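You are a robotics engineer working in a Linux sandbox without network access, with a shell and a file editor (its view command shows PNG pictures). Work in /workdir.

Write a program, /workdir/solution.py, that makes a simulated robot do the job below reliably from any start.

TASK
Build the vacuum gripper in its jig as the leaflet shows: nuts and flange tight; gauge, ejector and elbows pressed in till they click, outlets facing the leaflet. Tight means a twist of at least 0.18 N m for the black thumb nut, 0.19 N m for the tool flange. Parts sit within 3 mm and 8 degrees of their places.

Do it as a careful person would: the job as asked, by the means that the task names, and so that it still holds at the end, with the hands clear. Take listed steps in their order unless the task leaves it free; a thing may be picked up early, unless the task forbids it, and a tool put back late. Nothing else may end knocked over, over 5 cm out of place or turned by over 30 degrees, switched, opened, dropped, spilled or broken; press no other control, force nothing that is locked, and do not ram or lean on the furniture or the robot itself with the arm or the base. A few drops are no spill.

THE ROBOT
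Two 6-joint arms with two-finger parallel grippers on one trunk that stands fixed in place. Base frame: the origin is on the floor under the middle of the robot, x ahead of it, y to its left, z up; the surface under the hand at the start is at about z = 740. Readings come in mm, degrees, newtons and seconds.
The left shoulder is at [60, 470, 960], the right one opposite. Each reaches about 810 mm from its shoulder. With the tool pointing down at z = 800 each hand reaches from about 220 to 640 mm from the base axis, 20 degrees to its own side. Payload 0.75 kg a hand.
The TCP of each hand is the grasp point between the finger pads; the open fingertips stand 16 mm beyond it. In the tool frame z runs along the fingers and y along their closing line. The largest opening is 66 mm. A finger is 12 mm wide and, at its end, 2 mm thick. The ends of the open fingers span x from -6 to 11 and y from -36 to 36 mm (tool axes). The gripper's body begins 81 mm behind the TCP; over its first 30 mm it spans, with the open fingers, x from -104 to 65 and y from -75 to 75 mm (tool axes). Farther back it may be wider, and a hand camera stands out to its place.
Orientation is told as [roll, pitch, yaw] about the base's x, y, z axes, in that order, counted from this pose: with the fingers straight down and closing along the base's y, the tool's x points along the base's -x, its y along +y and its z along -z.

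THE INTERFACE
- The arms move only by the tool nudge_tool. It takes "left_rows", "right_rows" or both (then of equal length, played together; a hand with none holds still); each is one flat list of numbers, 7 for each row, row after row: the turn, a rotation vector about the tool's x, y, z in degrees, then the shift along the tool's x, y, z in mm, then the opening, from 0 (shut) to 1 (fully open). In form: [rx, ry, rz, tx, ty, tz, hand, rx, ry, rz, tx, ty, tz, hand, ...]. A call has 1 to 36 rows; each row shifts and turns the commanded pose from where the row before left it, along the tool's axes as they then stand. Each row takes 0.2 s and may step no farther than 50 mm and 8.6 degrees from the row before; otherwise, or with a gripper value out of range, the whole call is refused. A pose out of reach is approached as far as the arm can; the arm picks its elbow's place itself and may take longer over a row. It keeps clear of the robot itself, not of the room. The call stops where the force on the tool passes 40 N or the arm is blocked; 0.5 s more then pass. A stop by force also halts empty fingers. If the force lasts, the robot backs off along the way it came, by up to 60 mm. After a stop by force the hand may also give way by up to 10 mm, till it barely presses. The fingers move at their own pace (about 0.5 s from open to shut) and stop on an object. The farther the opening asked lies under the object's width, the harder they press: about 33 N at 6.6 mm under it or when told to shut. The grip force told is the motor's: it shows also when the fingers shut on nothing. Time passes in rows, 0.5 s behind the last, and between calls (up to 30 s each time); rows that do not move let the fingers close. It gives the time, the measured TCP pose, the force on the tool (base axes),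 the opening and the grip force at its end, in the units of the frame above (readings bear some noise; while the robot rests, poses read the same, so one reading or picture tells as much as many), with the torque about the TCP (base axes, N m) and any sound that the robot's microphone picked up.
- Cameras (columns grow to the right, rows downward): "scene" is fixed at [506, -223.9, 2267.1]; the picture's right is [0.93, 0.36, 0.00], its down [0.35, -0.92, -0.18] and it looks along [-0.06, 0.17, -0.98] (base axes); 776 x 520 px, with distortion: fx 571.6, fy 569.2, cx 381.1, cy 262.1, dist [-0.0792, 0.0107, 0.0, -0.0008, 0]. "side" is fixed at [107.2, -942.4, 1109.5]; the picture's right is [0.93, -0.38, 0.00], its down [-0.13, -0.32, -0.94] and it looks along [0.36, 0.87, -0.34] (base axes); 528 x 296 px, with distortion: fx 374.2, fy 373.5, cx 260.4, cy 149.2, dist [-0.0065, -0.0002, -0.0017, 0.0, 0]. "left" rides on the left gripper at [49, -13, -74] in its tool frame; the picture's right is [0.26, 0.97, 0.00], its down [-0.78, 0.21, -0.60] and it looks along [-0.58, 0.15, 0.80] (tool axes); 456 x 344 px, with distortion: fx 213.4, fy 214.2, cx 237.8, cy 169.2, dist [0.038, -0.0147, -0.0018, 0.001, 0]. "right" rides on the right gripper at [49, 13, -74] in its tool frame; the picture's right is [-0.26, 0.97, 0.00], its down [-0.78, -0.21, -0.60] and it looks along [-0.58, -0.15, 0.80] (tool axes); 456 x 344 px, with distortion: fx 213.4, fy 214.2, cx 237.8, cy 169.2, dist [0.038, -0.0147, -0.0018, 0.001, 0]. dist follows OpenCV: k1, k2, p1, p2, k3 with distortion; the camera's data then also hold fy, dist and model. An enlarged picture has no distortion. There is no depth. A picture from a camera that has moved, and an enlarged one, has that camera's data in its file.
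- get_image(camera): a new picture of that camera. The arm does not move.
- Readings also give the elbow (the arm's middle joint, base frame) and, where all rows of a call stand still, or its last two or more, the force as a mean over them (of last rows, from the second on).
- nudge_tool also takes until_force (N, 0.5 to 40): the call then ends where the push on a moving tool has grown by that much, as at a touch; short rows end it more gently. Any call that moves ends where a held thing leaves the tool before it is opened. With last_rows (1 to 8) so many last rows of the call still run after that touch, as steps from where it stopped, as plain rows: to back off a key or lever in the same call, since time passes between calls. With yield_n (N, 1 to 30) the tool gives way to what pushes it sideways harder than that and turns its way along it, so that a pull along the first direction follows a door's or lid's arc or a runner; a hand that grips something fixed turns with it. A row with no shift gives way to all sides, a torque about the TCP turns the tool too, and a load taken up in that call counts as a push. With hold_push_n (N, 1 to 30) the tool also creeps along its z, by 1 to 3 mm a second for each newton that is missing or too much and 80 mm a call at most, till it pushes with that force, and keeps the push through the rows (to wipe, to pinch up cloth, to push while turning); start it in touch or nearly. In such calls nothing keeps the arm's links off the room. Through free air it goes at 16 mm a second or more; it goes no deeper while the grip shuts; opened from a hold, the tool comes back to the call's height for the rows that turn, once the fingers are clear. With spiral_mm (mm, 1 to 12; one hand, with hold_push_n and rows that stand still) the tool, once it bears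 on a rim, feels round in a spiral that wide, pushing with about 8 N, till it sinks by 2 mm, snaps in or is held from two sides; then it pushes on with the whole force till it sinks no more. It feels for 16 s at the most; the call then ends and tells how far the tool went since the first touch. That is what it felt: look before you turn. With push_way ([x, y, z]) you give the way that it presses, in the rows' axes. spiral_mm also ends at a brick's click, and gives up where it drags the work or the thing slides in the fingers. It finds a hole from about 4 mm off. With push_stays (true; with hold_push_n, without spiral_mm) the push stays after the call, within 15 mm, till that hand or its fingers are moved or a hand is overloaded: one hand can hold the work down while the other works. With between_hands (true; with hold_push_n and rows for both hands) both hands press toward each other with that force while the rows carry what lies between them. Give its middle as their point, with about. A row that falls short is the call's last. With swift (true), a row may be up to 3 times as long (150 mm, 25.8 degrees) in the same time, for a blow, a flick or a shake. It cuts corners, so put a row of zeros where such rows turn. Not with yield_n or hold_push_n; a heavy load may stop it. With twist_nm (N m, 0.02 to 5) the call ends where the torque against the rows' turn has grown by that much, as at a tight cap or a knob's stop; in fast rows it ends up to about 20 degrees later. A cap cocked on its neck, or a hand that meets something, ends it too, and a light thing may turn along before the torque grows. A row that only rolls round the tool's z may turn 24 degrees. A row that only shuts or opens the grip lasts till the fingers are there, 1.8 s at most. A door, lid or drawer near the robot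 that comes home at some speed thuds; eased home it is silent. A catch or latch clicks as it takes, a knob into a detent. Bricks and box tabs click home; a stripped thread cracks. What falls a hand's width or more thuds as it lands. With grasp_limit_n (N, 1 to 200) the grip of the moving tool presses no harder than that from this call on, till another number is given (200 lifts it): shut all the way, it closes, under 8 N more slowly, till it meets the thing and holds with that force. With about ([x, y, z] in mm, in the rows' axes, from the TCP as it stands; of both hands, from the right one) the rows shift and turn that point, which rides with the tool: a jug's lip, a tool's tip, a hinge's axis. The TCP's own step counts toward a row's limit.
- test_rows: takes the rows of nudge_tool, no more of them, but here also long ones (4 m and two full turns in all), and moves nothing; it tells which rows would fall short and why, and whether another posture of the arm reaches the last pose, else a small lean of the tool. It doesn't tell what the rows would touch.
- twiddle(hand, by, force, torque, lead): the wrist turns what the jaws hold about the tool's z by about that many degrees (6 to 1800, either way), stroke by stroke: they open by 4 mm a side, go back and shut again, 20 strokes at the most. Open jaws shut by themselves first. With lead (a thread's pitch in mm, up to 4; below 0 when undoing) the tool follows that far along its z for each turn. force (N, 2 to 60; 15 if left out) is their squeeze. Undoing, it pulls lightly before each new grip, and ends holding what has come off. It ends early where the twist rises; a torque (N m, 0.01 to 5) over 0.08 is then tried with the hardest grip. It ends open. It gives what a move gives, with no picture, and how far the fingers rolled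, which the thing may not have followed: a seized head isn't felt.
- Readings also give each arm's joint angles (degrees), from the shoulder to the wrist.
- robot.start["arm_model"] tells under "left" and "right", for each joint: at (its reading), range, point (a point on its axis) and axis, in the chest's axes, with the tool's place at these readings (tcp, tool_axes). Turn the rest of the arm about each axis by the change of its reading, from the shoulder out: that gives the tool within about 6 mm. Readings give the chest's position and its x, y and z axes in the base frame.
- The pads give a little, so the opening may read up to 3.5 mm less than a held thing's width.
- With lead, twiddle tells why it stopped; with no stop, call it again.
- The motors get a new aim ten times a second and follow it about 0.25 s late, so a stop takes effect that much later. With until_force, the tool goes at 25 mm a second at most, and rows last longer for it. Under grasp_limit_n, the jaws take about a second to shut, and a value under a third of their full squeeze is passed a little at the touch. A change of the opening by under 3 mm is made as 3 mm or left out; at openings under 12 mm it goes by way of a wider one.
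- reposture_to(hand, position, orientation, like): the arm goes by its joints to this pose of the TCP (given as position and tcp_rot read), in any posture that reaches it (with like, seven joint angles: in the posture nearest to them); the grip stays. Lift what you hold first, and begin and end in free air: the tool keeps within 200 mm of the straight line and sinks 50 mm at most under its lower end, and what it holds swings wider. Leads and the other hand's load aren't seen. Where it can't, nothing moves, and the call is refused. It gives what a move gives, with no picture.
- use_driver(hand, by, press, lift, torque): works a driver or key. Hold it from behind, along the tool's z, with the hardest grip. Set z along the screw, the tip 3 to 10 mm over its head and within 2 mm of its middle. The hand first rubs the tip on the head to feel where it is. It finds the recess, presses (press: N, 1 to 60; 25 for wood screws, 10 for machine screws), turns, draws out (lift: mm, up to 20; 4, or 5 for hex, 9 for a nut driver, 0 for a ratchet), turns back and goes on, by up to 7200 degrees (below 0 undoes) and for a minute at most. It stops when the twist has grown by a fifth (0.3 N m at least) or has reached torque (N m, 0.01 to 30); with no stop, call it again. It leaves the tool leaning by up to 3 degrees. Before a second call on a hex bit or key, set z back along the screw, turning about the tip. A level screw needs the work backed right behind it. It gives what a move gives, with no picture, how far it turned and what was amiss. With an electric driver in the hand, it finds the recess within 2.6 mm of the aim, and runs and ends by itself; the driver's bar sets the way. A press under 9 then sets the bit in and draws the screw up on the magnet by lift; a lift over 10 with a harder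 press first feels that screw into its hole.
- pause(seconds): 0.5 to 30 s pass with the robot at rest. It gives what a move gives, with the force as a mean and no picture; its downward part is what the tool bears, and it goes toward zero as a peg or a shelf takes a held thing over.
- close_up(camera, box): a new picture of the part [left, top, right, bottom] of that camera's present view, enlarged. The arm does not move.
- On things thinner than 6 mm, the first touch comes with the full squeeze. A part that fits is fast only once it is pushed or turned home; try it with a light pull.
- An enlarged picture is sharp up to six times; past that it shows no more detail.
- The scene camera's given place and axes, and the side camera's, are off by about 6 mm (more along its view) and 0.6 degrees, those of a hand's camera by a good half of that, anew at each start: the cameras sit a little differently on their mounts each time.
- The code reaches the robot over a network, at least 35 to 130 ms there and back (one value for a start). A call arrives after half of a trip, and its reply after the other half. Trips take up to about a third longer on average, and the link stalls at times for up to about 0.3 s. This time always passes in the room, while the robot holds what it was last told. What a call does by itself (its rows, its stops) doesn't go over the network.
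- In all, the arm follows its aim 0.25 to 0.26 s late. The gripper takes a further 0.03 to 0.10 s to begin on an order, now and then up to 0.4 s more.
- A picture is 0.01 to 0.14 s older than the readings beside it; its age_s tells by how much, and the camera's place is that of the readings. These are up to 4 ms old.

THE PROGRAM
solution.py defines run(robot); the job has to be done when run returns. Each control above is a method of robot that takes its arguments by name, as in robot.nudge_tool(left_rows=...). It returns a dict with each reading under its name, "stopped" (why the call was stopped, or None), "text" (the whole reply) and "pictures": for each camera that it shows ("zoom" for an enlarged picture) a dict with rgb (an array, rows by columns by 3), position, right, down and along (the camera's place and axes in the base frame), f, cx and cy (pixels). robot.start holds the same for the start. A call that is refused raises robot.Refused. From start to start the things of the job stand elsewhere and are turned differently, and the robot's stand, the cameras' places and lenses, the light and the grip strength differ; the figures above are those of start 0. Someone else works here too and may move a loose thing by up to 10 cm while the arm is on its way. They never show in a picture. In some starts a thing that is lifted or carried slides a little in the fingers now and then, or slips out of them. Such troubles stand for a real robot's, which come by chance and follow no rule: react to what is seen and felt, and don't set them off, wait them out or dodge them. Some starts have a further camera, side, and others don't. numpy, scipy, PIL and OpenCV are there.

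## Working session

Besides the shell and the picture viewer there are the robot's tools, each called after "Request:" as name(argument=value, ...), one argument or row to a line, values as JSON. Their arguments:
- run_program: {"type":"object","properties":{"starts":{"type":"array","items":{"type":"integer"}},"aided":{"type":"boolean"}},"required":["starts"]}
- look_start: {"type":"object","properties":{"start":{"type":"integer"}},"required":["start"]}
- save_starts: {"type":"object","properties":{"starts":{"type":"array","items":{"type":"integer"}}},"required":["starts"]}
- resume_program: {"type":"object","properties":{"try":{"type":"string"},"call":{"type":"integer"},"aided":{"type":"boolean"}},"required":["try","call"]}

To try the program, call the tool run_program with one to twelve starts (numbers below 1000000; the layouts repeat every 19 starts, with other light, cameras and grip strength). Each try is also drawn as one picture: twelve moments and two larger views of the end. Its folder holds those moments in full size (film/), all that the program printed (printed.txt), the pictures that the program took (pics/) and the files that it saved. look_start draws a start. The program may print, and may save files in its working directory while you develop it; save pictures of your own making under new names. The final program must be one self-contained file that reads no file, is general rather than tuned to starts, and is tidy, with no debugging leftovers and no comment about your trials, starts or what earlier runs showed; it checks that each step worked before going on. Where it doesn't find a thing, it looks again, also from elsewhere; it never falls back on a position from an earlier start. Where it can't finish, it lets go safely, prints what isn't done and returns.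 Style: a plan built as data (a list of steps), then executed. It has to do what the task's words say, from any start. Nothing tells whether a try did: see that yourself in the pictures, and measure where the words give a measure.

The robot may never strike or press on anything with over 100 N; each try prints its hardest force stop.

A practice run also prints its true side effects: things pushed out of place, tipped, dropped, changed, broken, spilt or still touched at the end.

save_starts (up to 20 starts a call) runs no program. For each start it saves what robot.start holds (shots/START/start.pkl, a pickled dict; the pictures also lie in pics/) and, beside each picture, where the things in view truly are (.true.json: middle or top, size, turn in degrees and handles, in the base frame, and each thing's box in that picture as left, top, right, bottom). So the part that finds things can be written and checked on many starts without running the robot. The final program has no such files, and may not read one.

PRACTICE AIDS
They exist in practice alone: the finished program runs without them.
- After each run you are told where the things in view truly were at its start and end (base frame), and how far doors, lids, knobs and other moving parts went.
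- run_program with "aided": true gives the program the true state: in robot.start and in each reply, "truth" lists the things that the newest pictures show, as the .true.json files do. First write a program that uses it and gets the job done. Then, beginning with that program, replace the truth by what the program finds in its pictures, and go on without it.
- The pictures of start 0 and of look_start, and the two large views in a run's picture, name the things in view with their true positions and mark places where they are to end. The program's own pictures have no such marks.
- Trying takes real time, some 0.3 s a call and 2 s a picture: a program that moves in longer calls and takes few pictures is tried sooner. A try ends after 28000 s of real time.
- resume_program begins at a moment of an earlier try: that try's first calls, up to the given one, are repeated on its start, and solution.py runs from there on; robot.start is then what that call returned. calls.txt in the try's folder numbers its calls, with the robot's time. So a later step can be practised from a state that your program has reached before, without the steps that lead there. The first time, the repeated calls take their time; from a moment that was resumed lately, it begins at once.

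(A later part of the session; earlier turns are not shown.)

```bash
cd /workdir; cat src/c_vision.py src/d_survey.py
```

```text
# ---------------------------------------------------------------------------- pictures

def tone(rgb):
    """Brightness and two colour differences."""
    mix = np.array([[1 / 3, 1.2, -0.6], [1 / 3, -1.2, -0.6], [1 / 3, 0.0, 1.2]], np.float32)
    return np.asarray(rgb, np.float32) @ mix


class View:
    """A picture and the camera that took it."""

    def __init__(self, rgb, T, focal, centre, distortion=(0, 0, 0, 0, 0)):
        self.rgb, self.T = rgb, T
        self.focal, self.centre = np.array(focal, float), np.array(centre, float)
        self.distortion = np.array(distortion, float)
        self.size = np.array(rgb.shape[1::-1])
        self.tones = None

    @classmethod
    def of(cls, picture):
        axes = np.array([picture['right'], picture['down'], picture['along']], float).T
        T = pose(Rotation.from_matrix(axes).as_matrix(), picture['position'] - BENCH)
        return cls(picture['rgb'], T, (picture['f'], picture.get('fy', picture['f'])),
                   (picture['cx'], picture['cy']), picture.get('dist', np.zeros(5)))

    @property
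    def eye(self):
        return self.T[:3, 3]

    def project(self, points):
        local = (np.asarray(points, float) - self.eye) @ self.T[:3, :3]
        x, y = (local[..., i] / np.maximum(local[..., 2], 1.0) for i in (0, 1))
        k1, k2, p1, p2, k3 = self.distortion
        r = np.minimum(x * x + y * y, 2.5)
        gain = 1 + r * (k1 + r * (k2 + r * k3))
        bent = np.stack([x * gain + 2 * p1 * x * y + p2 * (r + 2 * x * x),
                         y * gain + 2 * p2 * x * y + p1 * (r + 2 * y * y)], -1)
        return bent * self.focal + self.centre

    def rays(self, pixels):
        flat = (np.asarray(pixels, float).reshape(-1, 2) - self.centre) / self.focal
        if self.distortion.any() and len(flat):
            flat = cv2.undistortPoints(flat[:, None], np.eye(3), self.distortion)[:, 0]
        return unit(np.c_[flat, np.ones(len(flat))] @ self.T[:3, :3].T)

    def on_plane(self, pixels, height=0.0):
        rays = self.rays(pixels)
        return self.eye + rays * (height - self.eye[2]) / np.minimum(rays[:, 2:], -1e-3)

    def scale(self, point):
        """Pixels for each mm at that point."""
        return self.focal[0] / max((point - self.eye) @ self.T[:3, 2], 20.0)

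    def holds(self, pixels, margin=3):
        return ((pixels > margin) & (pixels < self.size - 1 - margin)).all(-1)

    def balance(self, bench_colour):
        """Scales the colours so that the bench top gets its reference colour."""
        self.gain = np.float32(np.array(BEIGE) / np.maximum(bench_colour, 20))
        self.tones = cv2.GaussianBlur(tone(self.rgb * self.gain), (0, 0), 0.7)

    def expect(self, colours):
        """The tones that these colours take in this picture."""
        return tone(np.minimum(colours, 255 * self.gain))

    def sample(self, pixels, image=None):
        grid = np.asarray(pixels, np.float32).reshape(len(pixels), -1, 2)
        image = self.tones if image is None else image
        values = cv2.remap(image, grid[..., 0], grid[..., 1], cv2.INTER_LINEAR, borderMode=cv2.BORDER_REPLICATE)
        return values.reshape(pixels.shape[:-1] + (3,))


def cast(eye, rays, things):
    """For each ray: how far it goes, the colour it meets and the index of that thing (-1: the bench)."""
    depth = np.where(rays[:, 2] < -1e-3, -eye[2] / np.minimum(rays[:, 2], -1e-3), 1e6)
    colour = np.tile(np.array(BEIGE, float), (len(rays), 1))
    owner = np.full(len(rays), -1)
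    for index, thing in enumerate(things):
        origin, ways = carry(inverse(thing.T), eye), rays @ thing.T[:3, :3]
        offsets = thing.shape.centres - origin
        near = (ways @ offsets.T > 0) & ((offsets ** 2).sum(1) - (ways @ offsets.T) ** 2 < thing.shape.radii ** 2)
        for k in np.flatnonzero(near.any(0)):
            solid, chosen = thing.shape.solids[k], np.flatnonzero(near[:, k])
            slope = ways[chosen] @ solid.normals.T
            reach = (solid.offsets - solid.normals @ origin) / np.where(abs(slope) < 1e-9, 1e-9, slope)
            entries = np.where(slope < 0, reach, -np.inf)
            entry = entries.max(1)
            hit = (entry > 0) & (entry < np.where(slope >= 0, reach, np.inf).min(1)) & (entry < depth[chosen])
            upward = solid.normals[entries[hit].argmax(1)] @ thing.T[2, :3]
            chosen = chosen[hit]
            depth[chosen], owner[chosen] = entry[hit], index
            colour[chosen] = solid.side + (solid.top - solid.side) * np.maximum(upward, -0.3)[:, None]
    return depth, colour, owner


@dataclass
class Outline:
    """Points on the visible edges of a thing (in its frame), with their normals and contrasts in a picture."""
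    points: np.ndarray
    pixels: np.ndarray
    normals: np.ndarray
    contrasts: np.ndarray


def outline(view, thing, others, most=400):
    shape = thing.shape
    eye = carry(inverse(thing.T), view.eye)
    facing = ((eye - shape.edge_ends[:, :1]) * shape.edge_normals).sum(-1) > 0
    ends = shape.edge_ends[(facing[:, 0] != facing[:, 1]) | (facing.all(1) & shape.edge_sharp)]
    tips = view.project(carry(thing.T, ends))
    lengths = norm(ends[:, 1] - ends[:, 0]) * (view.holds(tips, -view.size[0]).any(1))
    total = np.r_[0, np.cumsum(lengths)]
    count = int(np.clip(total[-1] * view.scale(thing.T[:3, 3]) / 2.5, 20, most))
    along = (np.arange(count) + 0.5) / count * total[-1]
    which = np.clip(np.searchsorted(total, along) - 1, 0, len(ends) - 1)
    ways = unit(ends[which, 1] - ends[which, 0])
    points = ends[which, 0] + ways * (along - total[which])[:, None]
    placed = carry(thing.T, points)
    pixels = view.project(placed)
    normals = unit(view.project(carry(thing.T, points + 0.05 * ways)) - pixels)[:, ::-1] * [1, -1]
    keep = view.holds(pixels)
    points, placed, pixels, normals = points[keep], placed[keep], pixels[keep], normals[keep]
    sides = np.r_[pixels + 1.2 * normals, pixels - 1.2 * normals, pixels]
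    depth, colour, _ = cast(view.eye, view.rays(sides), [thing, *others])
    ahead, behind, _ = np.split(view.expect(colour), 3)
    beyond = (depth - np.tile(norm(placed - view.eye), 3)).reshape(3, -1)
    leeway = 3 + 4 / view.scale(thing.middle)
    keep = (beyond[2] > -0.8) & (beyond[:2].min(0) > -leeway) & (norm(ahead - behind) > 22)
    return Outline(points[keep], pixels[keep], normals[keep], (ahead - behind)[keep])


def match_edges(view, line, reach):
    """Searches along each normal for the expected contrast; gives the offsets and which were found."""
    spacing = max(0.5, reach / 10)
    steps = np.arange(-np.ceil(reach / spacing) - 2, np.ceil(reach / spacing) + 3) * spacing
    strip = view.sample(line.pixels[:, None] + steps[:, None] * line.normals[:, None])
    rise = (strip[:, 2:] - strip[:, :-2]) / (2 * spacing)
    slope = (rise * unit(line.contrasts)[:, None]).sum(-1)
    before, here, after = slope[:, :-2], slope[:, 1:-1], slope[:, 2:]
    steps, enough = steps[2:-2], 1.5 + 0.03 * norm(line.contrasts)[:, None]
    peaks = (here >= before) & (here > after) & (here > enough) & (here > 0.4 * norm(rise[:, 1:-1]))
    merit = peaks * np.minimum(here, 5 * enough) * np.exp(-(steps / reach) ** 2)
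    pick = np.arange(len(merit)), merit.argmax(1)
    bend = np.minimum(before[pick] - 2 * here[pick] + after[pick], -1e-6)
    offsets = steps[pick[1]] + spacing * np.clip(0.5 * (before[pick] - after[pick]) / bend, -1, 1)
    return offsets, merit[pick] > 0


def slide_outline(view, line, reach):
    """The shift in the picture, up to reach pixels, that lays an outline best on the picture's edges."""
    spacing = max(1.0, reach / 16)
    blurred = cv2.GaussianBlur(view.tones, (0, 0), 0.7 * spacing)
    steps = np.arange(-reach, reach + 0.1, spacing)
    shifts = np.stack(np.meshgrid(steps, steps), -1).reshape(-1, 2)
    few = slice(None, None, len(line.pixels) // 150 + 1)
    spots, across = line.pixels[few, None] + shifts, spacing * line.normals[few, None]
    rise = view.sample(spots + across, blurred) - view.sample(spots - across, blurred)
    agree = (rise * unit(line.contrasts[few])[:, None]).sum(-1) / (norm(rise) + 12)
    merit = (agree * view.holds(spots)).mean(0) * (1 - 0.08 * (norm(shifts) / reach) ** 2)
    return shifts[merit.argmax()], merit.max()


@dataclass
class Fit:
    """A measured pose, the share of the outline that was found and the information about its twist."""
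    T: np.ndarray
    share: float = 0.0
    count: int = 0
    information: np.ndarray = None


def track(views, thing, others, spread, frame=None, search=0.0, reach=2.5):
    """Fits the pose of a thing to its edges in the pictures.

    spread tells how far it may be off, as a twist in frame (at its middle, with the world's axes,
    unless given). search is how far to look for it first, reach how far to look for each edge.
    """
    frame = shift(*thing.middle) if frame is None else frame
    spread, local = np.array(spread, float), inverse(frame) @ thing.T
    placed = lambda twist: frame @ from_twist(twist) @ local
    twist, fit = np.zeros(6), Fit(thing.T)
    for stage in ([search] if search else []) + [reach, 0.6 * reach, 0.4 * reach, 0.0, 0.0]:
        rough = bool(search) and stage == search
        search, moved, data, count = 0.0, thing.at(placed(twist)), [], 0
        for view in views:
            line = outline(view, moved, others)
            if len(line.points) < 8:
                continue
            window = max(max(stage, 0.7) * view.scale(moved.middle), 2.0)
            if rough:
                offsets = line.normals @ slide_outline(view, line, window)[0]
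                found, window = np.ones(len(offsets), bool), 4.0
            else:
                offsets, found = match_edges(view, line, window)
            count += len(found)
            data.append((view, line.points[found], line.normals[found],
                         (line.pixels * line.normals).sum(1)[found] + offsets[found], np.full(found.sum(), window)))
        if sum(len(item[1]) for item in data) < 8:
            return Fit(thing.T)
        windows = np.concatenate([item[4] for item in data])

        def misfit(twist):
            T = placed(twist)
            return np.concatenate([(view.project(carry(T, points)) * normals).sum(1) - aims
                                   for view, points, normals, aims, _ in data])

        errors = misfit(twist)
        slopes = np.stack([misfit(twist + 0.01 * e) - errors for e in np.eye(6)], 1) / 0.01
        step = np.zeros(6)
        for width in (1.0, 0.5, 0.3, 0.25):
            weights = 1 / (1 + ((errors + slopes @ step) / (width * windows)) ** 2) / (0.25 * windows) ** 2
            weights *= min(1.0, 40 / len(weights))
            information = slopes.T @ (slopes * weights[:, None])
            step = -np.linalg.solve(information + np.diag(spread ** -2), slopes.T @ (weights * errors) + twist / spread ** 2)
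        twist = twist + step
        fit = Fit(placed(twist), (abs(errors + slopes @ step) < 0.6 * windows).sum() / count, count, information)
    return fit

# ---------------------------------------------------------------------------- the map from the scene camera

AREA = (150.0, 950.0), (-740.0, 740.0)
GRAIN = 0.7


def overhead(eye, rgb=None):
    """A view straight down from that place that covers the working area."""
    (near, far), (right, left) = AREA
    if rgb is None:
        rgb = np.zeros((int((far - near) / GRAIN), int((left - right) / GRAIN), 3), np.uint8)
    axes = np.array([[0, -1, 0], [-1, 0, 0], [0, 0, -1]])
    return View(rgb, pose(axes, eye), [eye[2] / GRAIN] * 2, ((left - eye[1]) / GRAIN, (far - eye[0]) / GRAIN))


def stitch(tiles):
    """Joins enlarged pictures of one camera into an overhead view."""
    view = overhead(tiles[0].eye)
    total, weights = np.zeros(view.rgb.shape, np.float32), np.zeros(view.rgb.shape[:2], np.float32)
    for tile in tiles:
        corners = np.array([[0, 0], [1, 0], [1, 1], [0, 1]]) * (tile.size - 1)
        warp = cv2.getPerspectiveTransform(np.float32(corners), np.float32(view.project(tile.on_plane(corners))))
        ramps = [np.minimum(np.arange(n), np.arange(n)[::-1]) for n in tile.size]
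        weight = cv2.warpPerspective(np.float32(np.minimum(ramps[0], ramps[1][:, None])), warp, view.size)
        total += cv2.warpPerspective(tile.rgb, warp, view.size) * weight[..., None]
        weights += weight
    view.rgb = np.uint8(total / np.maximum(weights, 1e-3)[..., None] + 0.5)
    middle = view.project([(x, y, 0) for x in range(280, 680, 10) for y in range(-560, 560, 10)])
    view.balance(np.median(view.sample(middle, view.rgb), 0))
    return view


def scan(robot):
    """Takes enlarged scene pictures over the whole working area and joins them."""
    scene = View.of(robot.start['pictures']['scene'])
    grid = [(x, y, 0) for x in np.linspace(*AREA[0], 30) for y in np.linspace(*AREA[1], 50)]
    pixels = scene.project(grid)
    pixels = pixels[scene.holds(pixels, 0)]
    size = scene.size / np.clip(1 / (GRAIN * scene.scale(np.array([450.0, 0, 0]))), 2, 6)
    low, high = np.maximum(pixels.min(0) - 4, 0), np.minimum(pixels.max(0) + 4, scene.size)
    starts = [np.linspace(a, b - s, int(np.ceil((b - a - s) / (0.92 * s))) + 1) for a, b, s in zip(low, high, size)]
    tiles = []
    for corner in itertools.product(*starts):
        if (abs(pixels - corner - size / 2) < size / 2).all(1).any():
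            window = [float(value) for value in (*corner, *(corner + size))]
            tiles.append(View.of(robot.close_up(camera='scene', box=window)['pictures']['zoom']))
    return stitch(tiles)


def render(view, things, pixels):
    _, colour, owner = cast(view.eye, view.rays(pixels), things)
    return view.expect(colour).reshape(pixels.shape[:2] + (3,)), owner.reshape(pixels.shape[:2])


def find_large(view, kind, yaws, known, centre=(480, 0)):
    """Finds a large flat thing anywhere in an overhead view by its whole look."""
    step, shape = 5, SHAPES[kind]
    image = cv2.resize(view.tones, None, fx=1 / step, fy=1 / step, interpolation=cv2.INTER_AREA)
    for thing in known:
        covered = cv2.convexHull(np.int32(view.project(carry(thing.T, thing.shape.corners)) / step))
        cv2.fillConvexPoly(image, covered, tone(BEIGE).tolist())
    image = np.clip(image - tone(BEIGE), -70, 70)
    margin, found = 40, []
    image = cv2.copyMakeBorder(image, *[margin] * 4, cv2.BORDER_CONSTANT)
    for yaw in yaws:
        thing = Thing(kind, shape, shift(*centre) @ turn('z', yaw))
        corners = view.project(carry(thing.T, shape.corners))
        low, high = corners.min(0) - 4 * step, corners.max(0) + 4 * step
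        grid = np.stack(np.meshgrid(*(np.arange(a, b, step / 2) for a, b in zip(low, high))), -1)
        look = cv2.resize(render(view, [thing], grid)[0], None, fx=0.5, fy=0.5, interpolation=cv2.INTER_AREA)
        look = np.clip(look - tone(BEIGE), -70, 70)
        mask = cv2.dilate(np.float32(norm(look) > 5), np.ones((7, 7)))
        product = cv2.matchTemplate(image, look, cv2.TM_CCORR)
        power = cv2.matchTemplate((image ** 2).sum(-1), mask, cv2.TM_CCORR) + 100 * mask.sum()
        _, likeness, _, corner = cv2.minMaxLoc(product / np.sqrt(power * (look ** 2).sum()))
        moved = (np.array(corner) - margin + 0.25) * step - low
        way = np.diff(view.on_plane([low, low + moved], shape.middle[2]), axis=0)[0]
        found.append((likeness, thing.at(shift(*way) @ thing.T)))
    fits = []
    for _, thing in sorted(found, key=lambda item: -item[0])[:3]:
        fits.append(track([view], thing, known, (10, 10, 0.01, 0.01, 0.01, 5), reach=12))
        fits[-1] = track([view], thing.at(fits[-1].T), known, (3, 3, 0.01, 0.01, 0.01, 2))
    best = max(fits, key=lambda fit: fit.share * fit.count)
    return Thing(kind, shape, best.T), best



def find_bar(view, known):
    """Finds the bar and tells its ends apart by the two coloured rings."""
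    bar, fit = find_large(view, 'bar', range(0, 360, 4), known)
    rings = [view.sample(view.project(carry(bar.T @ shift(0, y, 20), drum(20, (0, 0.1), BLUE).corners)))[:, 2].mean()
             for y in (90, -90)]
    return bar.at(bar.T @ turn('z', 0 if rings[0] > rings[1] else 180)), fit


# Each colour, with the most glare that is expected on it.
PALETTE = {BEIGE: 0.0, BLACK: 0.45, DARK: 0.3, GREY: 0.3, LIGHT: 0.2, WHITE: 0.2, METAL: 0.2, GREEN: 0.35,
           BLUE: 0.3, ORANGE: 0.3, BRASS: 0.7, NAVY: 0.2, BROWN: 0.3}
# In glare, little but its bolt holes shows of the flange from afar.
DRILLED = Shape(*SHAPES['flange'].solids, *(spot(5.6, 52, BLACK, at) for at in itertools.product((-12.4, 12.4), repeat=2)))


class Survey:
    """Explains an overhead view, thing by thing. costs tells for each colour how badly it fits each pixel."""

    def __init__(self, view):
        self.view = view
        small = cv2.resize(view.rgb, None, fx=0.5, fy=0.5, interpolation=cv2.INTER_AREA)
        seen = cv2.erode(np.uint8(small.max(-1) > 0), np.ones((5, 5))) > 0
        ratios = small * view.gain / BEIGE
        bare = (np.ptp(ratios, axis=-1) < 0.11 * ratios.mean(-1)) & (abs(ratios.mean(-1) - 0.9) < 0.35)
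        bare = cv2.morphologyEx(np.uint8(bare), cv2.MORPH_OPEN, np.ones((11, 11)))
        rim = max(cv2.findContours(bare, cv2.RETR_EXTERNAL, cv2.CHAIN_APPROX_SIMPLE)[0], key=cv2.contourArea)
        bench = cv2.fillConvexPoly(np.zeros(bare.shape, np.uint8), cv2.convexHull(rim), 1)
        last_row = int(np.median([np.flatnonzero(column)[-1] for column in bare.T if column.any()]))
        bench[last_row:] = 0
        self.bench = (cv2.erode(bench, np.ones((5, 5))) > 0) & seen
        self.near_edge = view.on_plane([(view.size[0] / 2, 2 * last_row)])[0, 0]
        light = cv2.blur(ratios.mean(-1) * bare, (91, 91)) + 1e-3
        light /= cv2.blur(np.float32(bare), (91, 91)) + 1e-3
        levels = np.minimum(small * view.gain / light[..., None] // 5, 63).astype(int)
        levels, index = np.unique(levels.reshape(-1, 3) @ [4096, 64, 1], return_inverse=True)
        tones = tone(np.stack([levels // 4096, levels // 64 % 64, levels % 64], -1) * 5 + 2.5) * [0.6, 1, 1]
        self.costs = {}
        for colour, most in PALETTE.items():
            least = np.full(len(levels), 30.0)
            for shade, glare in itertools.product(np.arange(0.45, 1.06, 0.05), np.linspace(0, most, 8)):
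                look = view.expect(shade * np.array(colour) + 255 * glare) * [0.6, 1, 1]
                least = np.minimum(least, norm(tones - look) + 15 * glare + 12 * abs(shade - 1))
            self.costs[colour] = np.float32(least[index].reshape(bare.shape))
        self.unexplained = self.costs[BEIGE] * self.bench
        self.things = []

    def paint(self, thing, corner=(0, 0), size=None):
        """For each colour of a thing, a mask of where it shows."""
        colours = list({solid.colour: 0 for solid in thing.shape.solids})
        canvas = np.zeros(self.bench.shape if size is None else size[::-1], np.uint8)
        for solid in sorted(thing.shape.solids, key=lambda solid: carry(thing.T, solid.corners)[:, 2].max()):
            pixels = (self.view.project(carry(thing.T, solid.corners)) - 0.5) / 2 - corner
            cv2.fillConvexPoly(canvas, cv2.convexHull(np.int32(16 * pixels + 0.5)), 1 + colours.index(solid.colour), shift=4)
        return {colour: canvas == 1 + k for k, colour in enumerate(colours)}

    def accept(self, thing, margin=3):
        """Adds a thing; its pixels are explained from now on."""
        self.things.append(thing)
        for colour, mask in self.paint(thing).items():
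            mask = cv2.dilate(np.uint8(mask), np.ones((margin, margin))) > 0
            self.unexplained[mask] = np.minimum(self.unexplained, self.costs[colour] * (thing.kind != 'leaflet'))[mask]

    def find_leaflet(self):
        """The wedge that covers the most of what is not bench, beyond the work."""
        foreign = cv2.morphologyEx(np.uint8(self.unexplained > 20), cv2.MORPH_CLOSE, np.ones((5, 5)))
        merit = cv2.resize(np.float32(foreign - 0.5) * self.bench, None, fx=0.25, fy=0.25, interpolation=cv2.INTER_AREA)
        margin, best = 60, (-np.inf, None)
        merit = cv2.copyMakeBorder(merit, *[margin] * 4, cv2.BORDER_CONSTANT)
        place = np.array([700.0, 0.0, 0.0])
        for yaws in (range(-45, 46, 5), range(-45, 46), range(-45, 46)):
            best = -np.inf, None
            for yaw in yaws:
                leaflet = Thing('leaflet', SHAPES['leaflet'], shift(*place) @ turn('z', yaw))
                pixels = self.view.project(carry(leaflet.T, leaflet.shape.corners)) / 8
                low = pixels.min(0)
                wedge = cv2.fillConvexPoly(np.zeros(np.int32(np.ptp(pixels, axis=0))[::-1] + 2, np.float32),
                                           cv2.convexHull(np.int32(pixels - low + 0.5)), 1)
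                _, covered, _, corner = cv2.minMaxLoc(cv2.matchTemplate(merit, wedge, cv2.TM_CCORR))
                way = np.diff(self.view.on_plane([8 * low, 8 * (np.array(corner) - margin + 0.5)]), axis=0)[0]
                best = max(best, (covered, leaflet.at(shift(*way) @ leaflet.T)), key=lambda item: item[0])
            place = best[1].T[:3, 3]
        return best[1]

    def match(self, thing, reach):
        """Slides a thing by up to reach pixels to where it explains the most; gives that gain and the thing there."""
        pixels = (self.view.project(carry(thing.T, thing.shape.corners)) - 0.5) / 2
        corner = np.int32(pixels.min(0)) - 1
        size = np.int32(pixels.max(0)) + 2 - corner
        centre = [float(value) for value in corner + (size - 1) / 2]
        window = lambda image: cv2.getRectSubPix(image, (size + 2 * reach).tolist(), centre)
        gain = sum(cv2.matchTemplate(window(self.unexplained) - window(self.costs[colour]), np.float32(mask), cv2.TM_CCORR)
                   for colour, mask in self.paint(thing, corner, size).items())
        _, best, _, at = cv2.minMaxLoc(gain)
        way = np.diff(self.view.on_plane([2 * corner, 2 * (corner + at - reach)], thing.middle[2]), axis=0)[0]
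        return best, thing.at(shift(*way) @ thing.T)

    def candidates(self, kind, count):
        """The likeliest poses for parts of a kind."""
        shape, fold = (DRILLED, 4) if kind == 'flange' else (SHAPES[kind], FOLDS[kind])
        masks, found = self.paint(Thing(kind, shape, shift(450) @ RESTS[kind][0])), []
        hints = sum(np.sqrt(mask.sum()) * cv2.GaussianBlur(np.maximum(self.unexplained - self.costs[colour] - 4, 0), (0, 0), 7)
                    for colour, mask in masks.items())
        for _ in range(count + 4):
            pixel = cv2.minMaxLoc(hints)[3]
            cv2.circle(hints, pixel, 20, 0, -1)
            place = self.view.on_plane([2 * np.array(pixel)], 15)[0] * [1, 1, 0]
            for rest in RESTS[kind]:
                tried = [self.match(Thing(kind, shape, shift(*place) @ turn('z', yaw) @ rest), 16)
                         for yaw in range(0, 360 // fold if abs(rest[2, 2]) > 0.99 else 360, 15)]
                found += [thing for gain, thing in sorted(tried, key=lambda item: -item[0])[:2] if gain > 0]
        return found

    def find_parts(self, wanted):
        """Finds up to so many parts of each kind, the plainest first."""
        pool, wanted = [], dict(wanted)
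        for kind, count in wanted.items():
            for thing in self.candidates(kind, count) if count else []:
                fit = track([self.view], thing, self.things, (2, 2, 0.01, 0.01, 0.01, 6), reach=3)
                usual = abs(thing.T[2, 2] - RESTS[kind][0][2, 2]) < 0.1
                if fit.share > 0.35:
                    pool.append((fit.share * (1.0 if usual else 0.85), thing.at(fit.T)))
        found = []
        while pool:
            merits = [share ** 2 * (self.match(thing, 1)[0] + 500 * share) for share, thing in pool]
            if max(merits) < 300:
                break
            share, part = pool[int(np.argmax(merits))]
            LOG_(part.kind, part.middle.round(), 'tilt %.0f share %.2f merit %.0f' % (tilt(part.T), share, max(merits)))
            self.accept(part)
            part.shape = SHAPES[part.kind]
            found.append(part)
            wanted[part.kind] -= 1
            pool = [item for item in pool if wanted[item[1].kind] and norm(item[1].middle[:2] - part.middle[:2]) > 17]
        return found + (self.find_parts(wanted) if found else [])


def is_round(thing):
    """Whether a turn about the vertical leaves the thing alike."""
    return FOLDS.get(thing.kind) == 24 and abs(thing.T[2, 2]) > 0.9
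```

```bash
cd /workdir; cat src/e_arm.py src/f_planner.py
```

```text
# ---------------------------------------------------------------------------- the arms

UPPER_ARM, FOREARM, TOOL = 305.8, 300.0, 200.0
PLAY = np.array([0.28, 0.8, 0.25, 0.08, 0.05, 0.2])
SAG = np.array([0.0, 0.5, 0.3, 0.0, 0.3, 0.0])
OPEN = 66.0


def forward(q):
    """The tool's pose from the shoulder; q may be a stack of joint angles."""
    q = np.moveaxis(q, -1, 0)
    return (turn('z', q[0]) @ turn('y', q[1]) @ shift(z=UPPER_ARM) @ turn('y', q[2]) @ shift(z=FOREARM)
            @ turn('z', q[3]) @ turn('y', q[4]) @ turn('z', q[5]) @ shift(z=TOOL))


def backward(T):
    """The joint angles for a pose from the shoulder. Out of reach, the elbow angle is negative."""
    x, y, z = np.moveaxis(T[..., :3, 3] - TOOL * T[..., :3, 2], -1, 0)
    cosine = (x * x + y * y + z * z - UPPER_ARM ** 2 - FOREARM ** 2) / (2 * UPPER_ARM * FOREARM)
    elbow = np.arccos(np.clip(cosine, -1, 1))
    shoulder = np.arctan2(np.hypot(x, y), z) - np.arctan2(FOREARM * np.sin(elbow), UPPER_ARM + FOREARM * np.cos(elbow))
    swing, shoulder, elbow = np.degrees([np.arctan2(y, x), shoulder, elbow])
    M = turn('y', -shoulder - elbow) @ turn('z', -swing) @ T
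    wrist = np.degrees([np.arctan2(M[..., 1, 2], M[..., 0, 2]), np.arccos(np.clip(M[..., 2, 2], -1, 1)),
                        np.arctan2(M[..., 2, 1], -M[..., 2, 0])])
    return np.stack([swing, shoulder, np.where(cosine > 1, -90.0, elbow), *wrist], -1)


def strain(q):
    """Zero for an easy posture, growing toward the joints' limits and infinite beyond them."""
    low, high = np.array([-100, -60, 17, -115, 14, -165]), np.array([100, 80, 150, 115, 121, 165])
    room = np.minimum(q - low, high - q)
    cost = (np.clip(1 - room / np.array([15, 5, 28, 40, 18, 30]), 0, 1) ** 2).sum(-1)
    return np.where(room.min(-1) < 0, np.inf, cost)


class Arm:
    """One arm. Its joints have offsets, found by calibration, and play, taken up by leading the command."""

    def __init__(self, robot, side):
        self.robot, self.side, self.sign = robot, side, 1 if side == 'left' else -1
        self.shoulder = np.add(robot.start['arm_model'][side]['point'][1], robot.start['chest position']) - BENCH
        self.read(robot.start)
        self.lens = View.of(robot.start['pictures'][side])
        self.errors, self.sightings = np.zeros(17), []
        self.told_mount = inverse(self.hand) @ self.lens.T
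        self.bench_colour = np.array(BEIGE)
        self.lead, self.opening = np.zeros(6), OPEN
        self.load = None

    def read(self, reply):
        self.reply = reply
        rotation = Rotation.from_euler('xyz', reply[f'{self.side}_tcp_rot'], degrees=True).as_matrix()
        self.q = backward(pose(rotation, reply[f'{self.side}_position'] - BENCH - self.shoulder) @ DOWN)
        self.width, self.force, self.moment = (reply[f'{self.side}_{name}'] for name in ('width', 'force', 'moment'))
        self.short = 'out of reach' in reply['text']
        return reply

    def place_of(self, q, errors=None):
        """Where the hand truly is at these joint readings."""
        errors = self.errors if errors is None else errors
        return shift(*self.shoulder + errors[6:9]) @ forward(q + errors[:6] + self.droop(q, errors))

    def joints_for(self, T):
        q = backward(shift(*-self.shoulder - self.errors[6:9]) @ T) - self.errors[:6]
        return q - self.droop(q, self.errors)

    @staticmethod
    def droop(q, errors):
        """The bend of shoulder and elbow under the arm's own weight."""
        upper, fore = np.sin(np.radians(q[..., 1])), np.sin(np.radians(q[..., 1] + q[..., 2]))
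        return np.stack([0 * upper, errors[15] * (upper + 0.6 * fore), errors[16] * fore, *[0 * upper] * 3], -1)

    @property
    def hand(self):
        return self.place_of(self.q)

    @property
    def mount(self):
        return self.told_mount @ from_twist(self.errors[9:15])

    # ------------------------------------------------------------------------ moving

    @staticmethod
    def rows_for(commands, opening):
        """The rows between these commanded joint angles; a step that is too long for one row is split."""
        poses, rows = forward(np.array(commands) - SAG), []
        for step in inverse(poses[:-1]) @ poses[1:]:
            twist = to_twist(step)
            count = int(max(norm(twist[:3]) / 49.0, norm(twist[3:]) / 8.5)) + 1
            for k in range(count):
                part = to_twist(inverse(from_twist(twist * k / count)) @ from_twist(twist * (k + 1) / count))
                rows += [*part[3:], *part[:3], np.clip(opening / OPEN, 0, 1)]
        return [float(value) for value in rows]

    def follow(self, path, opening=None, free=True, **options):
        """Plays a list of joint readings, one to a row. Unless free, what the hand falls short of stays as a push."""
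        self.opening = self.opening if opening is None else opening
        for first in range(0, len(path), 32):
            at, lead, way = self.q, self.lead, np.zeros(6)
            commands = [at + lead]
            for q in path[first:first + 32]:
                moving = abs(q - at) > 0.03
                way = np.where(moving, np.sign(q - at), way)
                lead = np.where(moving, way * np.maximum(way * lead, 0.7 * PLAY), lead)
                at = np.where(moving, q, at)
                commands.append(q + lead)
            before = self.q
            self.read(self.robot.nudge_tool(**{f'{self.side}_rows': self.rows_for(commands, self.opening)}, **options))
            self.lead = commands[-1] - self.q
            if free or self.reply['stopped']:
                went = (way != 0) & (abs(self.q - before) > 0.15)
                self.lead = np.where(went, way * PLAY, np.clip(self.lead, -2 * PLAY, 2 * PLAY))
            if self.reply['stopped']:
                break
        return self.reply

    def spaced(self, start, goal, pace=32.0):
        """Rows for a move by the joints."""
        trail = forward(np.linspace(start, goal, 9))
        steps = np.array([to_twist(step) for step in inverse(trail[:-1]) @ trail[1:]])
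        count = 8 * max(norm(steps[:, :3]).max() / pace, norm(steps[:, 3:]).max() / 5.5)
        return list(np.linspace(start, goal, int(count) + 2)[1:])

    def straight(self, goal, pace=12.0, start=None):
        """Rows for a straight move of the hand."""
        start = self.hand if start is None else start
        step = to_twist(inverse(start) @ goal)
        count = int(max(norm(step[:3]) / pace, norm(step[3:]) / 5.0)) + 1
        path = self.joints_for(np.array([between(start, goal, (k + 1) / count) for k in range(count)]))
        if path[:, 2].min() < 4:
            raise Trouble('out of reach')
        return list(path)

    def miss(self, goal, point):
        hand = self.hand
        return np.r_[carry(goal, point) - carry(hand, point), to_twist(goal @ inverse(hand))[3:]]

    def correction(self, goal, point, weights):
        """Joint readings that bring a point of the hand to its goal, sparing joints that would have to reverse."""
        hand = self.hand
        nudged = self.place_of(self.q + 0.1 * np.eye(6))
        slopes = np.array([np.r_[carry(T, point) - carry(hand, point), to_twist(T @ inverse(hand))[3:]]
                           for T in nudged]).T / 0.1
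        slopes, wanted = slopes * weights[:, None], self.miss(goal, point) * weights
        damping = np.full(6, 0.02)
        for _ in range(3):
            change = np.linalg.solve(slopes.T @ slopes + np.diag(damping), slopes.T @ wanted)
            slack = np.maximum(0.7 * PLAY - np.sign(change) * self.lead, 0)
            damping = np.maximum(damping, 0.05 * slack / (abs(change) + 0.02) * (slopes ** 2).sum(0) * (slack > abs(change)))
        return self.q + change

    def settle(self, goal, point=TIP, across=0.8, along=1.5, angle=1.2, tries=5):
        """Corrects until the point is within these bounds of its goal; tells whether it got there."""
        weights = 1 / np.array([across, across, along, angle, angle, angle])
        for attempt in range(tries + 1):
            miss = self.miss(goal, point) * weights
            if max(norm(miss[:2]), abs(miss[2]), norm(miss[3:])) < 1:
                return True
            if attempt < tries:
                self.follow(self.spaced(self.q, self.q + 0.8 * (self.correction(goal, point, weights) - self.q), 12.0))
        return False

    def lower(self, goal, point, pace=1.5, push=9.0):
        """Lowers a point of the hand step by step, steering it over its goal, till it is there or bears that push.

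        Gives the height that is left.
        """
        weights, lag = 1 / np.array([0.5, 0.5, 1.0, 1.5, 1.5, 1.5]), 0.0
        height = -self.miss(goal, point)[2]
        while height > 0.4 and not self.reply['stopped'] and lag < (3 if self.force[2] > push else 8 + push):
            step = min(pace, height + 0.5)
            aim = shift(z=height - step) @ between(shift(z=-height) @ self.hand, goal, 0.7)
            self.follow(self.spaced(self.q, self.correction(aim, point, weights), 12.0), free=lag < 1.5)
            before, height = height, -self.miss(goal, point)[2]
            lag = max(0.0, lag + step - (before - height))
            TRACE_(self, height, lag, goal, point)
        return height

    def grip(self, opening, **options):
        self.follow([self.q], opening, free=False, **options)

    # ------------------------------------------------------------------------ keeping clear

    @staticmethod
    def balls(hands, width, load=None):
        balls = gripper_balls(round(width))
        if load is not None:
            points = carry(load.T, load.shape.skin)
            balls = np.vstack([balls, np.c_[points, np.ones(len(points))]])
        centres = np.concatenate([carry(T, balls[:, :3]) for T in hands])
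        return centres, np.tile(balls[:, 3], len(hands))

    def room(self, hands, width, things, load=None, limit=60.0):
        centres, radii = self.balls(hands, width, load)
        return clearance(centres, radii, things, min(limit, (centres[:, 2] - radii).min()))

    def body_room(self, postures, width):
        """The gap to the robot's body: the true one or the one that its controller reckons with, whichever is less."""
        hands = np.concatenate([self.place_of(postures), self.place_of(postures - SAG, np.zeros(17))])
        hands = hands[hands[:, 0, 3] < 400]
        return clearance(*self.balls(hands, width), [BODY], 30.0) if len(hands) else 30.0

    def raised(self, q, height, radius=590.0):
        """The posture with the hand at that height at least and the wrist drawn in to that distance at most."""
        T = self.place_of(q)
        T[2, 3] = max(T[2, 3], height)
        wrist = T[:3, 3] - TOOL * T[:3, 2] - self.shoulder
        span = np.sqrt(max(radius ** 2 - wrist[2] ** 2, 1e4))
        T[:2, 3] -= wrist[:2] * max(0.0, 1 - span / norm(wrist[:2]))
        return self.joints_for(T)

    def travel(self, goal, things, opening=None):
        """Goes to a posture through free air, by the lowest way that keeps well clear."""
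        if strain(goal) == np.inf:
            raise Trouble('out of reach')
        width = max(self.width, opening or 0)
        ends = self.room(self.place_of(np.array([self.q, goal])), width, things, self.load)
        ends_body = min(self.body_room(np.array([self.q, goal]), width), 20.0)
        routes = [[goal]] + [[self.raised(self.q, *way), self.raised(goal, *way), goal]
                             for way in ((150, 590), (200, 590), (250, 580), (280, 480), (320, 420))]
        best = -np.inf, None
        for route in routes:
            legs = list(zip([self.q] + route, route))
            trail = np.array([q for a, b in legs for q in self.spaced(a, b, 14.0)])
            hands = self.place_of(trail)
            apart = np.minimum(norm(hands[:, :3, 3] - self.hand[:3, 3]), norm(hands[:, :3, 3] - hands[-1, :3, 3]))
            needs = np.minimum(min(ends, 25.0) - 4 + 0.25 * apart, 30.0).round(-1).clip(min(ends, 25.0) - 4)
            spare = min(self.room(hands[needs == need], width, things, self.load) - need for need in set(needs))
            spare = min(spare, self.body_room(trail, width) - ends_body + 2)
            best = max(best, (spare, legs), key=lambda item: item[0])
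            if spare >= 0:
                break
        if best[0] < -8:
            raise Trouble('no clear way')
        if self.follow([q for a, b in best[1] for q in self.spaced(a, b)], opening)['stopped']:
            raise Trouble('stopped on the way')

    def tucked(self, swing):
        T = shift(*self.shoulder[:2]) @ turn('z', swing) @ shift(360, 0, 280) @ DOWN
        return self.joints_for(T)

    def park(self, things):
        """Swings the arm out to its side, clear of the other arm and of the scene camera's view."""
        if self.sign * self.q[0] < 80:
            self.travel(self.tucked(self.q[0]), things)
            self.follow(self.spaced(self.q, self.tucked(88 * self.sign), 42.0))

    def wake(self):
        if self.sign * self.q[0] > 40:
            self.follow(self.spaced(self.q, self.tucked(10 * self.sign), 42.0))

    # ------------------------------------------------------------------------ seeing

    def look(self, things, points=None):
        """A picture of the hand camera, enlarged round the points if any, placed by the calibration."""
        if points is None:
            picture = self.robot.get_image(camera=self.side)['pictures'][self.side]
        else:
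            self.lens.T = self.hand @ self.mount
            pixels, size = self.lens.project(points).reshape(-1, 2), self.lens.size
            half = np.clip((np.ptp(pixels, axis=0) / size).max() * 0.55 + 0.03, 0.17, 0.5) * size
            middle = np.clip((pixels.min(0) + pixels.max(0)) / 2, half, size - half)
            window = [float(value) for value in (*(middle - half), *(middle + half))]
            picture = self.robot.close_up(camera=self.side, box=window)['pictures']['zoom']
        view = View.of(picture)
        view.T, view.q, view.width = self.hand @ self.mount, self.q, self.width
        pixels = np.stack(np.meshgrid(*(np.linspace(5, n - 5, 30) for n in view.size)), -1).reshape(-1, 2)
        spots = view.on_plane(pixels)
        bare = cast(view.eye, view.rays(pixels), things)[2] < 0
        bare &= (abs(spots[:, 0] - 520) < 270) & (abs(spots[:, 1]) < 620)
        if bare.sum() > 25:
            colours = view.sample(pixels[bare], view.rgb)
            self.bench_colour = np.median(colours[colours.sum(1) >= np.percentile(colours.sum(1), 35)], 0)
        view.balance(self.bench_colour)
        return view

    # ------------------------------------------------------------------------ calibrating

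    def viewpoints(self, jig, things, count):
        """Postures, as different as can be, from which the hand camera sees much of the jig."""
        random = np.random.default_rng(0).uniform(-1, 1, (6, 1500))
        aims = jig.T[:3, 3] + [-70, 110 * self.sign, 200] + random[:3].T * [130, 230, 45]
        hands = turn('z', 95 * random[3] - 40 * self.sign) @ turn('y', 28 * random[4]) @ turn('x', 25 * random[5]) @ DOWN
        hands[:, :3, 3] = aims
        marks = carry(jig.T, [(0, y, 20) for y in range(-180, 181, 30)])
        choices = []
        for hand, q in zip(hands, self.joints_for(hands)):
            self.lens.T = hand @ self.mount
            pixels = self.lens.project(marks)
            seen = self.lens.holds(pixels, 25) & (pixels[:, 1] < 110 + 1.4 * np.maximum(70 - abs(pixels[:, 0] - 240), 0))
            if seen.sum() >= 6 and strain(q) < 0.7 and hand[0, 3] > 270 and self.room([hand], OPEN, things, limit=70) >= 60:
                choices.append((seen.sum() * self.lens.scale(marks[seen].mean(0)), q))
        if len(choices) < count:
            raise Trouble('no view of the jig')
        pool = np.array([q for _, q in sorted(choices, key=lambda item: -item[0])])
        chosen = [pool[0]]
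        while len(chosen) < count:
            apart = norm((pool[:, None] - chosen) / [12, 20, 25, 25, 25, 60]).min(1)
            chosen.append(pool[apart.argmax()])
        ordered = [chosen.pop(0)]
        while chosen:
            ordered.append(chosen.pop(int(norm(np.array(chosen) - ordered[-1]).argmin())))
        return ordered

    def sight(self, view, jig, things):
        """Adds the camera's pose as the jig shows it, and fits the arm's errors to all such sightings."""
        unsure = len(self.sightings) < 3
        view.T = self.place_of(view.q) @ self.mount
        others = things + [fingers(self.place_of(view.q), view.width)]
        fits = []
        for roll in (0, -3, 3, -6, 6) if unsure else (0,):
            guess = jig.at(view.T @ turn('z', roll) @ inverse(view.T) @ jig.T)
            fit = track([view], guess, others, (15, 15, 15, 5, 5, 3), view.T, search=60 if unsure else 25, reach=7)
            fits.append(track([view], jig.at(fit.T), others, (9, 9, 9, 3, 3, 3), view.T, reach=3))
        fit = max(fits, key=lambda fit: fit.share * fit.count)
        if fit.share > 0.55 and fit.count > 60:
            self.learn(view.q, jig.T @ inverse(fit.T) @ view.T, fit, 0.3, 0.05)
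        return fit

    def sight_fingers(self, views):
        """Adds the camera's place on the hand as the fingertips show it."""
        hand, width = self.hand, views[0].width
        for view in views:
            view.T = hand @ self.mount
        fit = track(views, fingers(hand, width, 0, 1), [fingers(hand, width, 1)], (3, 3, 3, 0.4, 0.4, 0.4), views[0].T, reach=4)
        if fit.share > 0.5:
            self.learn(None, inverse(fit.T) @ views[0].T, fit, 0.15, 0.1)
        return fit

    def learn(self, q, seen, fit, blur, turn_blur):
        """Fits the arm's errors to all sightings: joint offsets, shoulder place, camera mount and droop."""
        covariance = inverse(fit.information + 1e-4 * np.eye(6)) + np.diag([blur] * 3 + [turn_blur] * 3) ** 2
        self.sightings.append((q, seen, np.linalg.cholesky(inverse(covariance)).T))
        usual = np.array([2.5] * 6 + [12, 12, 6] + [4, 4, 6, 0.45, 0.45, 0.45] + [0.4, 0.4])

        def misfit(errors):
            mount = self.told_mount @ from_twist(errors[9:15])
            return np.concatenate([root @ to_twist(inverse(mount if q is None else self.place_of(q, errors) @ mount) @ seen)
                                   for q, seen, root in self.sightings] + [errors / usual])

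        result = least_squares(misfit, self.errors, loss='soft_l1', f_scale=2.0, x_scale=usual)
        self.errors, self.residuals = result.x, result.fun[:-len(usual)].reshape(-1, 6)


TRACE_ = lambda *a: None
# ---------------------------------------------------------------------------- grasps and regrasps

@dataclass(eq=False)
class Grasp:
    """The hand's pose in a part's frame, the part's width between the fingers and a cost for a poor hold."""
    hand: np.ndarray
    width: float
    cost: float = 0.0

    def opening(self, spare):
        return min(self.width + spare, OPEN)


def fan(centre, way, width, depth, leans, cost=0.0, frame=np.eye(4)):
    """Grasps from above, leaning about one closing line, whose fingertips pass the centre by depth."""
    line = frame @ shift(*centre) @ turn('z', way)
    return [Grasp(line @ turn('y', lean) @ DOWN @ shift(*[0, 0, depth] - TIP), width, cost) for lean in leans]


def both_ways(centre, way, *rest):
    return fan(centre, way, *rest) + fan(centre, way + 180, *rest)


def from_the_sides(x, z, way, width, depth, cost):
    """Grasps of a fitting that lies on either side."""
    return [grasp for side in (-1, 1)
            for grasp in both_ways((x, side * z, 0), way, width, depth, LEANS[:9], cost, turn('x', side * 90))]


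LEANS = (0, -12, 12, -22, 22, -33, 33, -45, 45, -56, 56)
SIDEWAYS = (-90, -70, -56, -48, -40, -32, 32, 40, 48, 56, 70, 90)
UPENDING = (-135, -124, -90, -70, 70, 90, 124, 135)
GRASPS = {
    'plunger': [grasp for way in range(0, 90, 15) for grasp in fan((0, 0, 72), way, 10, 3, LEANS)],
    'spring': fan((0, 0, 18), 0, 20.6, 3, LEANS + UPENDING[2:6]),
    'nut': fan((-2, 0, 8.5), 0, 27.5, 2, LEANS[:1]) + fan((0, 0, 9), 0, 27.5, 2, LEANS[1:]) + fan((0, 0, 7), 0, 27.5, 1, UPENDING),
    'flange': fan((-2, 0, 45), 0, 50, 3, LEANS[:1]) + fan((0, 0, 46), 0, 50, 3, LEANS[1:]) + fan((0, 0, 26), 0, 26, 3, UPENDING),
    'gauge': fan((0, 0, 36), 0, 40, 3, LEANS + UPENDING),
    'ejector': (both_ways((0, 0, 28), 0, 20, 4, LEANS + UPENDING) + both_ways((11, 0, 28), 90, 58, 3, SIDEWAYS + UPENDING[::7], 0.3)
                + from_the_sides(-11.5, 26, 0, 28, 3, 0.3) + from_the_sides(11.5, 26, 0, 28, 3, 0.3)
                + from_the_sides(28, 28, 0, 14, 2, 0.8)),
    'elbow': (both_ways((0, 0, 27), 0, 18, 3, LEANS) + both_ways((8.5, 0, 29), 90, 35, 2, SIDEWAYS, 0.3)
              + from_the_sides(17, 29, 0, 15, 2, 0.6) + from_the_sides(0, 15, 90, 18, 2, 0.5)
              + from_the_sides(0, 19, 0, 38, 2, 1.0)),
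    'bar': both_ways((0, 0, 10), 90, 40, 3, LEANS),
}
GRASPS = {kind: [grasp for grasp in grasps
                 if clearance(*Arm.balls([grasp.hand], grasp.opening(7)), [Thing(kind, SHAPES[kind], np.eye(4))]) > 1]
          for kind, grasps in GRASPS.items()}
HOVER, HOP_COST = 55.0, 2.5


@dataclass
class Hop:
    """One carry: an arm takes the part, as it is at start, by a grasp and sets it down at end."""
    arm: Arm
    grasp: Grasp
    start: np.ndarray
    end: np.ndarray
    last: bool


def approach(hand, rise):
    """Poses of the hand on its way in along its fingers and on its way up."""
    return np.array([hand @ shift(z=-back) for back in (0, 12, 30, HOVER)] + [shift(z=up) @ hand for up in (15, 45, rise)])


class Stations:
    """The cost of holding a part at each of some places, for each of its like turns, each grasp and each arm.

    Collisions are only looked for where a route would use a hold.
    """

    def __init__(self, kind, places, arms, things, rise=45.0, costs=0.0):
        self.grasps, self.things, self.rise, self.arms = GRASPS[kind], things, rise, arms
        self.poses = np.array(places)[:, None] @ turn('z', np.arange(FOLDS[kind]) * 360 / FOLDS[kind])
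        hands = self.poses[:, :, None] @ np.array([grasp.hand for grasp in self.grasps])
        self.costs = np.full(hands.shape[:3] + (len(arms),), np.inf)
        self.checked = np.zeros(hands.shape[:3], bool)
        slopes = hands[..., 2, :3]
        usable = (slopes[..., 2] < -0.45) & (abs(slopes[..., 1]) < 0.45) & (slopes @ TIP + hands[..., 2, 3] > 3)
        lean = np.degrees(np.arccos(np.clip(-slopes[..., 2], -1, 1)))
        gaze = np.degrees(np.arccos(np.clip(slopes @ [0.5, 0.0, -0.86], -1, 1)))
        basic = 0.5 * (lean / 45) ** 2 + 6 * slopes[..., 1] ** 2 + (np.maximum(gaze - 55, 0) / 25) ** 2
        basic += np.reshape(costs, (-1, 1, 1)) + [grasp.cost for grasp in self.grasps]
        hands = hands[usable]
        for index, arm in enumerate(arms):
            strains = [strain(arm.joints_for(T)) for T in (hands, hands @ shift(z=-HOVER), shift(z=rise) @ hands)]
            self.costs[..., index][usable] = basic[usable] + np.max(strains, 0)
        self.least = self.costs.min(1)

    def confirm(self, place, grasp, side):
        """Tells whether the cheapest hold of this sort keeps its cost; gives the part's pose for it as well."""
        like = self.costs[place, :, grasp, side].argmin()
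        entry, T = (place, like, grasp), self.poses[place, like]
        if self.checked[entry]:
            return True, T
        hands, opening = approach(T @ self.grasps[grasp].hand, self.rise), self.grasps[grasp].opening(7)
        centres, radii = Arm.balls(hands, opening)
        gap = min(clearance(centres, radii, self.things, 14.0), 3 * (centres[:, 2] - radii).min())
        gaps = np.array([min(gap, 4 + arm.body_room(arm.joints_for(hands), opening)) for arm in self.arms])
        extra = np.where(gaps < 1.5, np.inf, 3 * (1 - gaps / 14) ** 3)
        self.checked[entry], self.costs[entry] = True, self.costs[entry] + extra
        self.least[place] = self.costs[place].min(0)
        return extra[side] == 0, T


def cheapest_route(start, relays, goal, most):
    """The cheapest list of (stations, place, grasp, arm), two for each carry, with its cost."""
    holding = start.least[0]
    trail = [(holding, None)]
    for _ in range(most - 1):
        arriving = (relays.least + holding).reshape(len(relays.least), -1)
        leaving = relays.least + arriving.min(1)[:, None, None] + HOP_COST
        holding = leaving.min(0)
        trail.append((holding, (leaving.argmin(0), arriving.argmin(1))))
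    totals = np.array([goal.least + holding for holding, _ in trail])
    hops, place, *hold = np.unravel_index(totals.argmin(), totals.shape)
    route = [(goal, place, *hold)]
    for _, (places, holds) in trail[hops:0:-1]:
        place = places[tuple(hold)]
        route.append((relays, place, *hold))
        hold = np.unravel_index(holds[place], holding.shape)
        route.append((relays, place, *hold))
    return [(start, 0, *hold)] + route[::-1], totals.min()


def find_route(start, relays, goal, most):
    """The cheapest route that is free of collisions, as a list of hops, with its cost."""
    while True:
        route, cost = cheapest_route(start, relays, goal, most)
        if cost == np.inf:
            return [], cost
        results = [stations.confirm(*hold) for stations, *hold in route]
        if all(kept for kept, _ in results):
            return [Hop(start.arms[route[k][3]], start.grasps[route[k][2]], results[k][1], results[k + 1][1], k + 2 == len(route))
                    for k in range(0, len(route), 2)], cost
```

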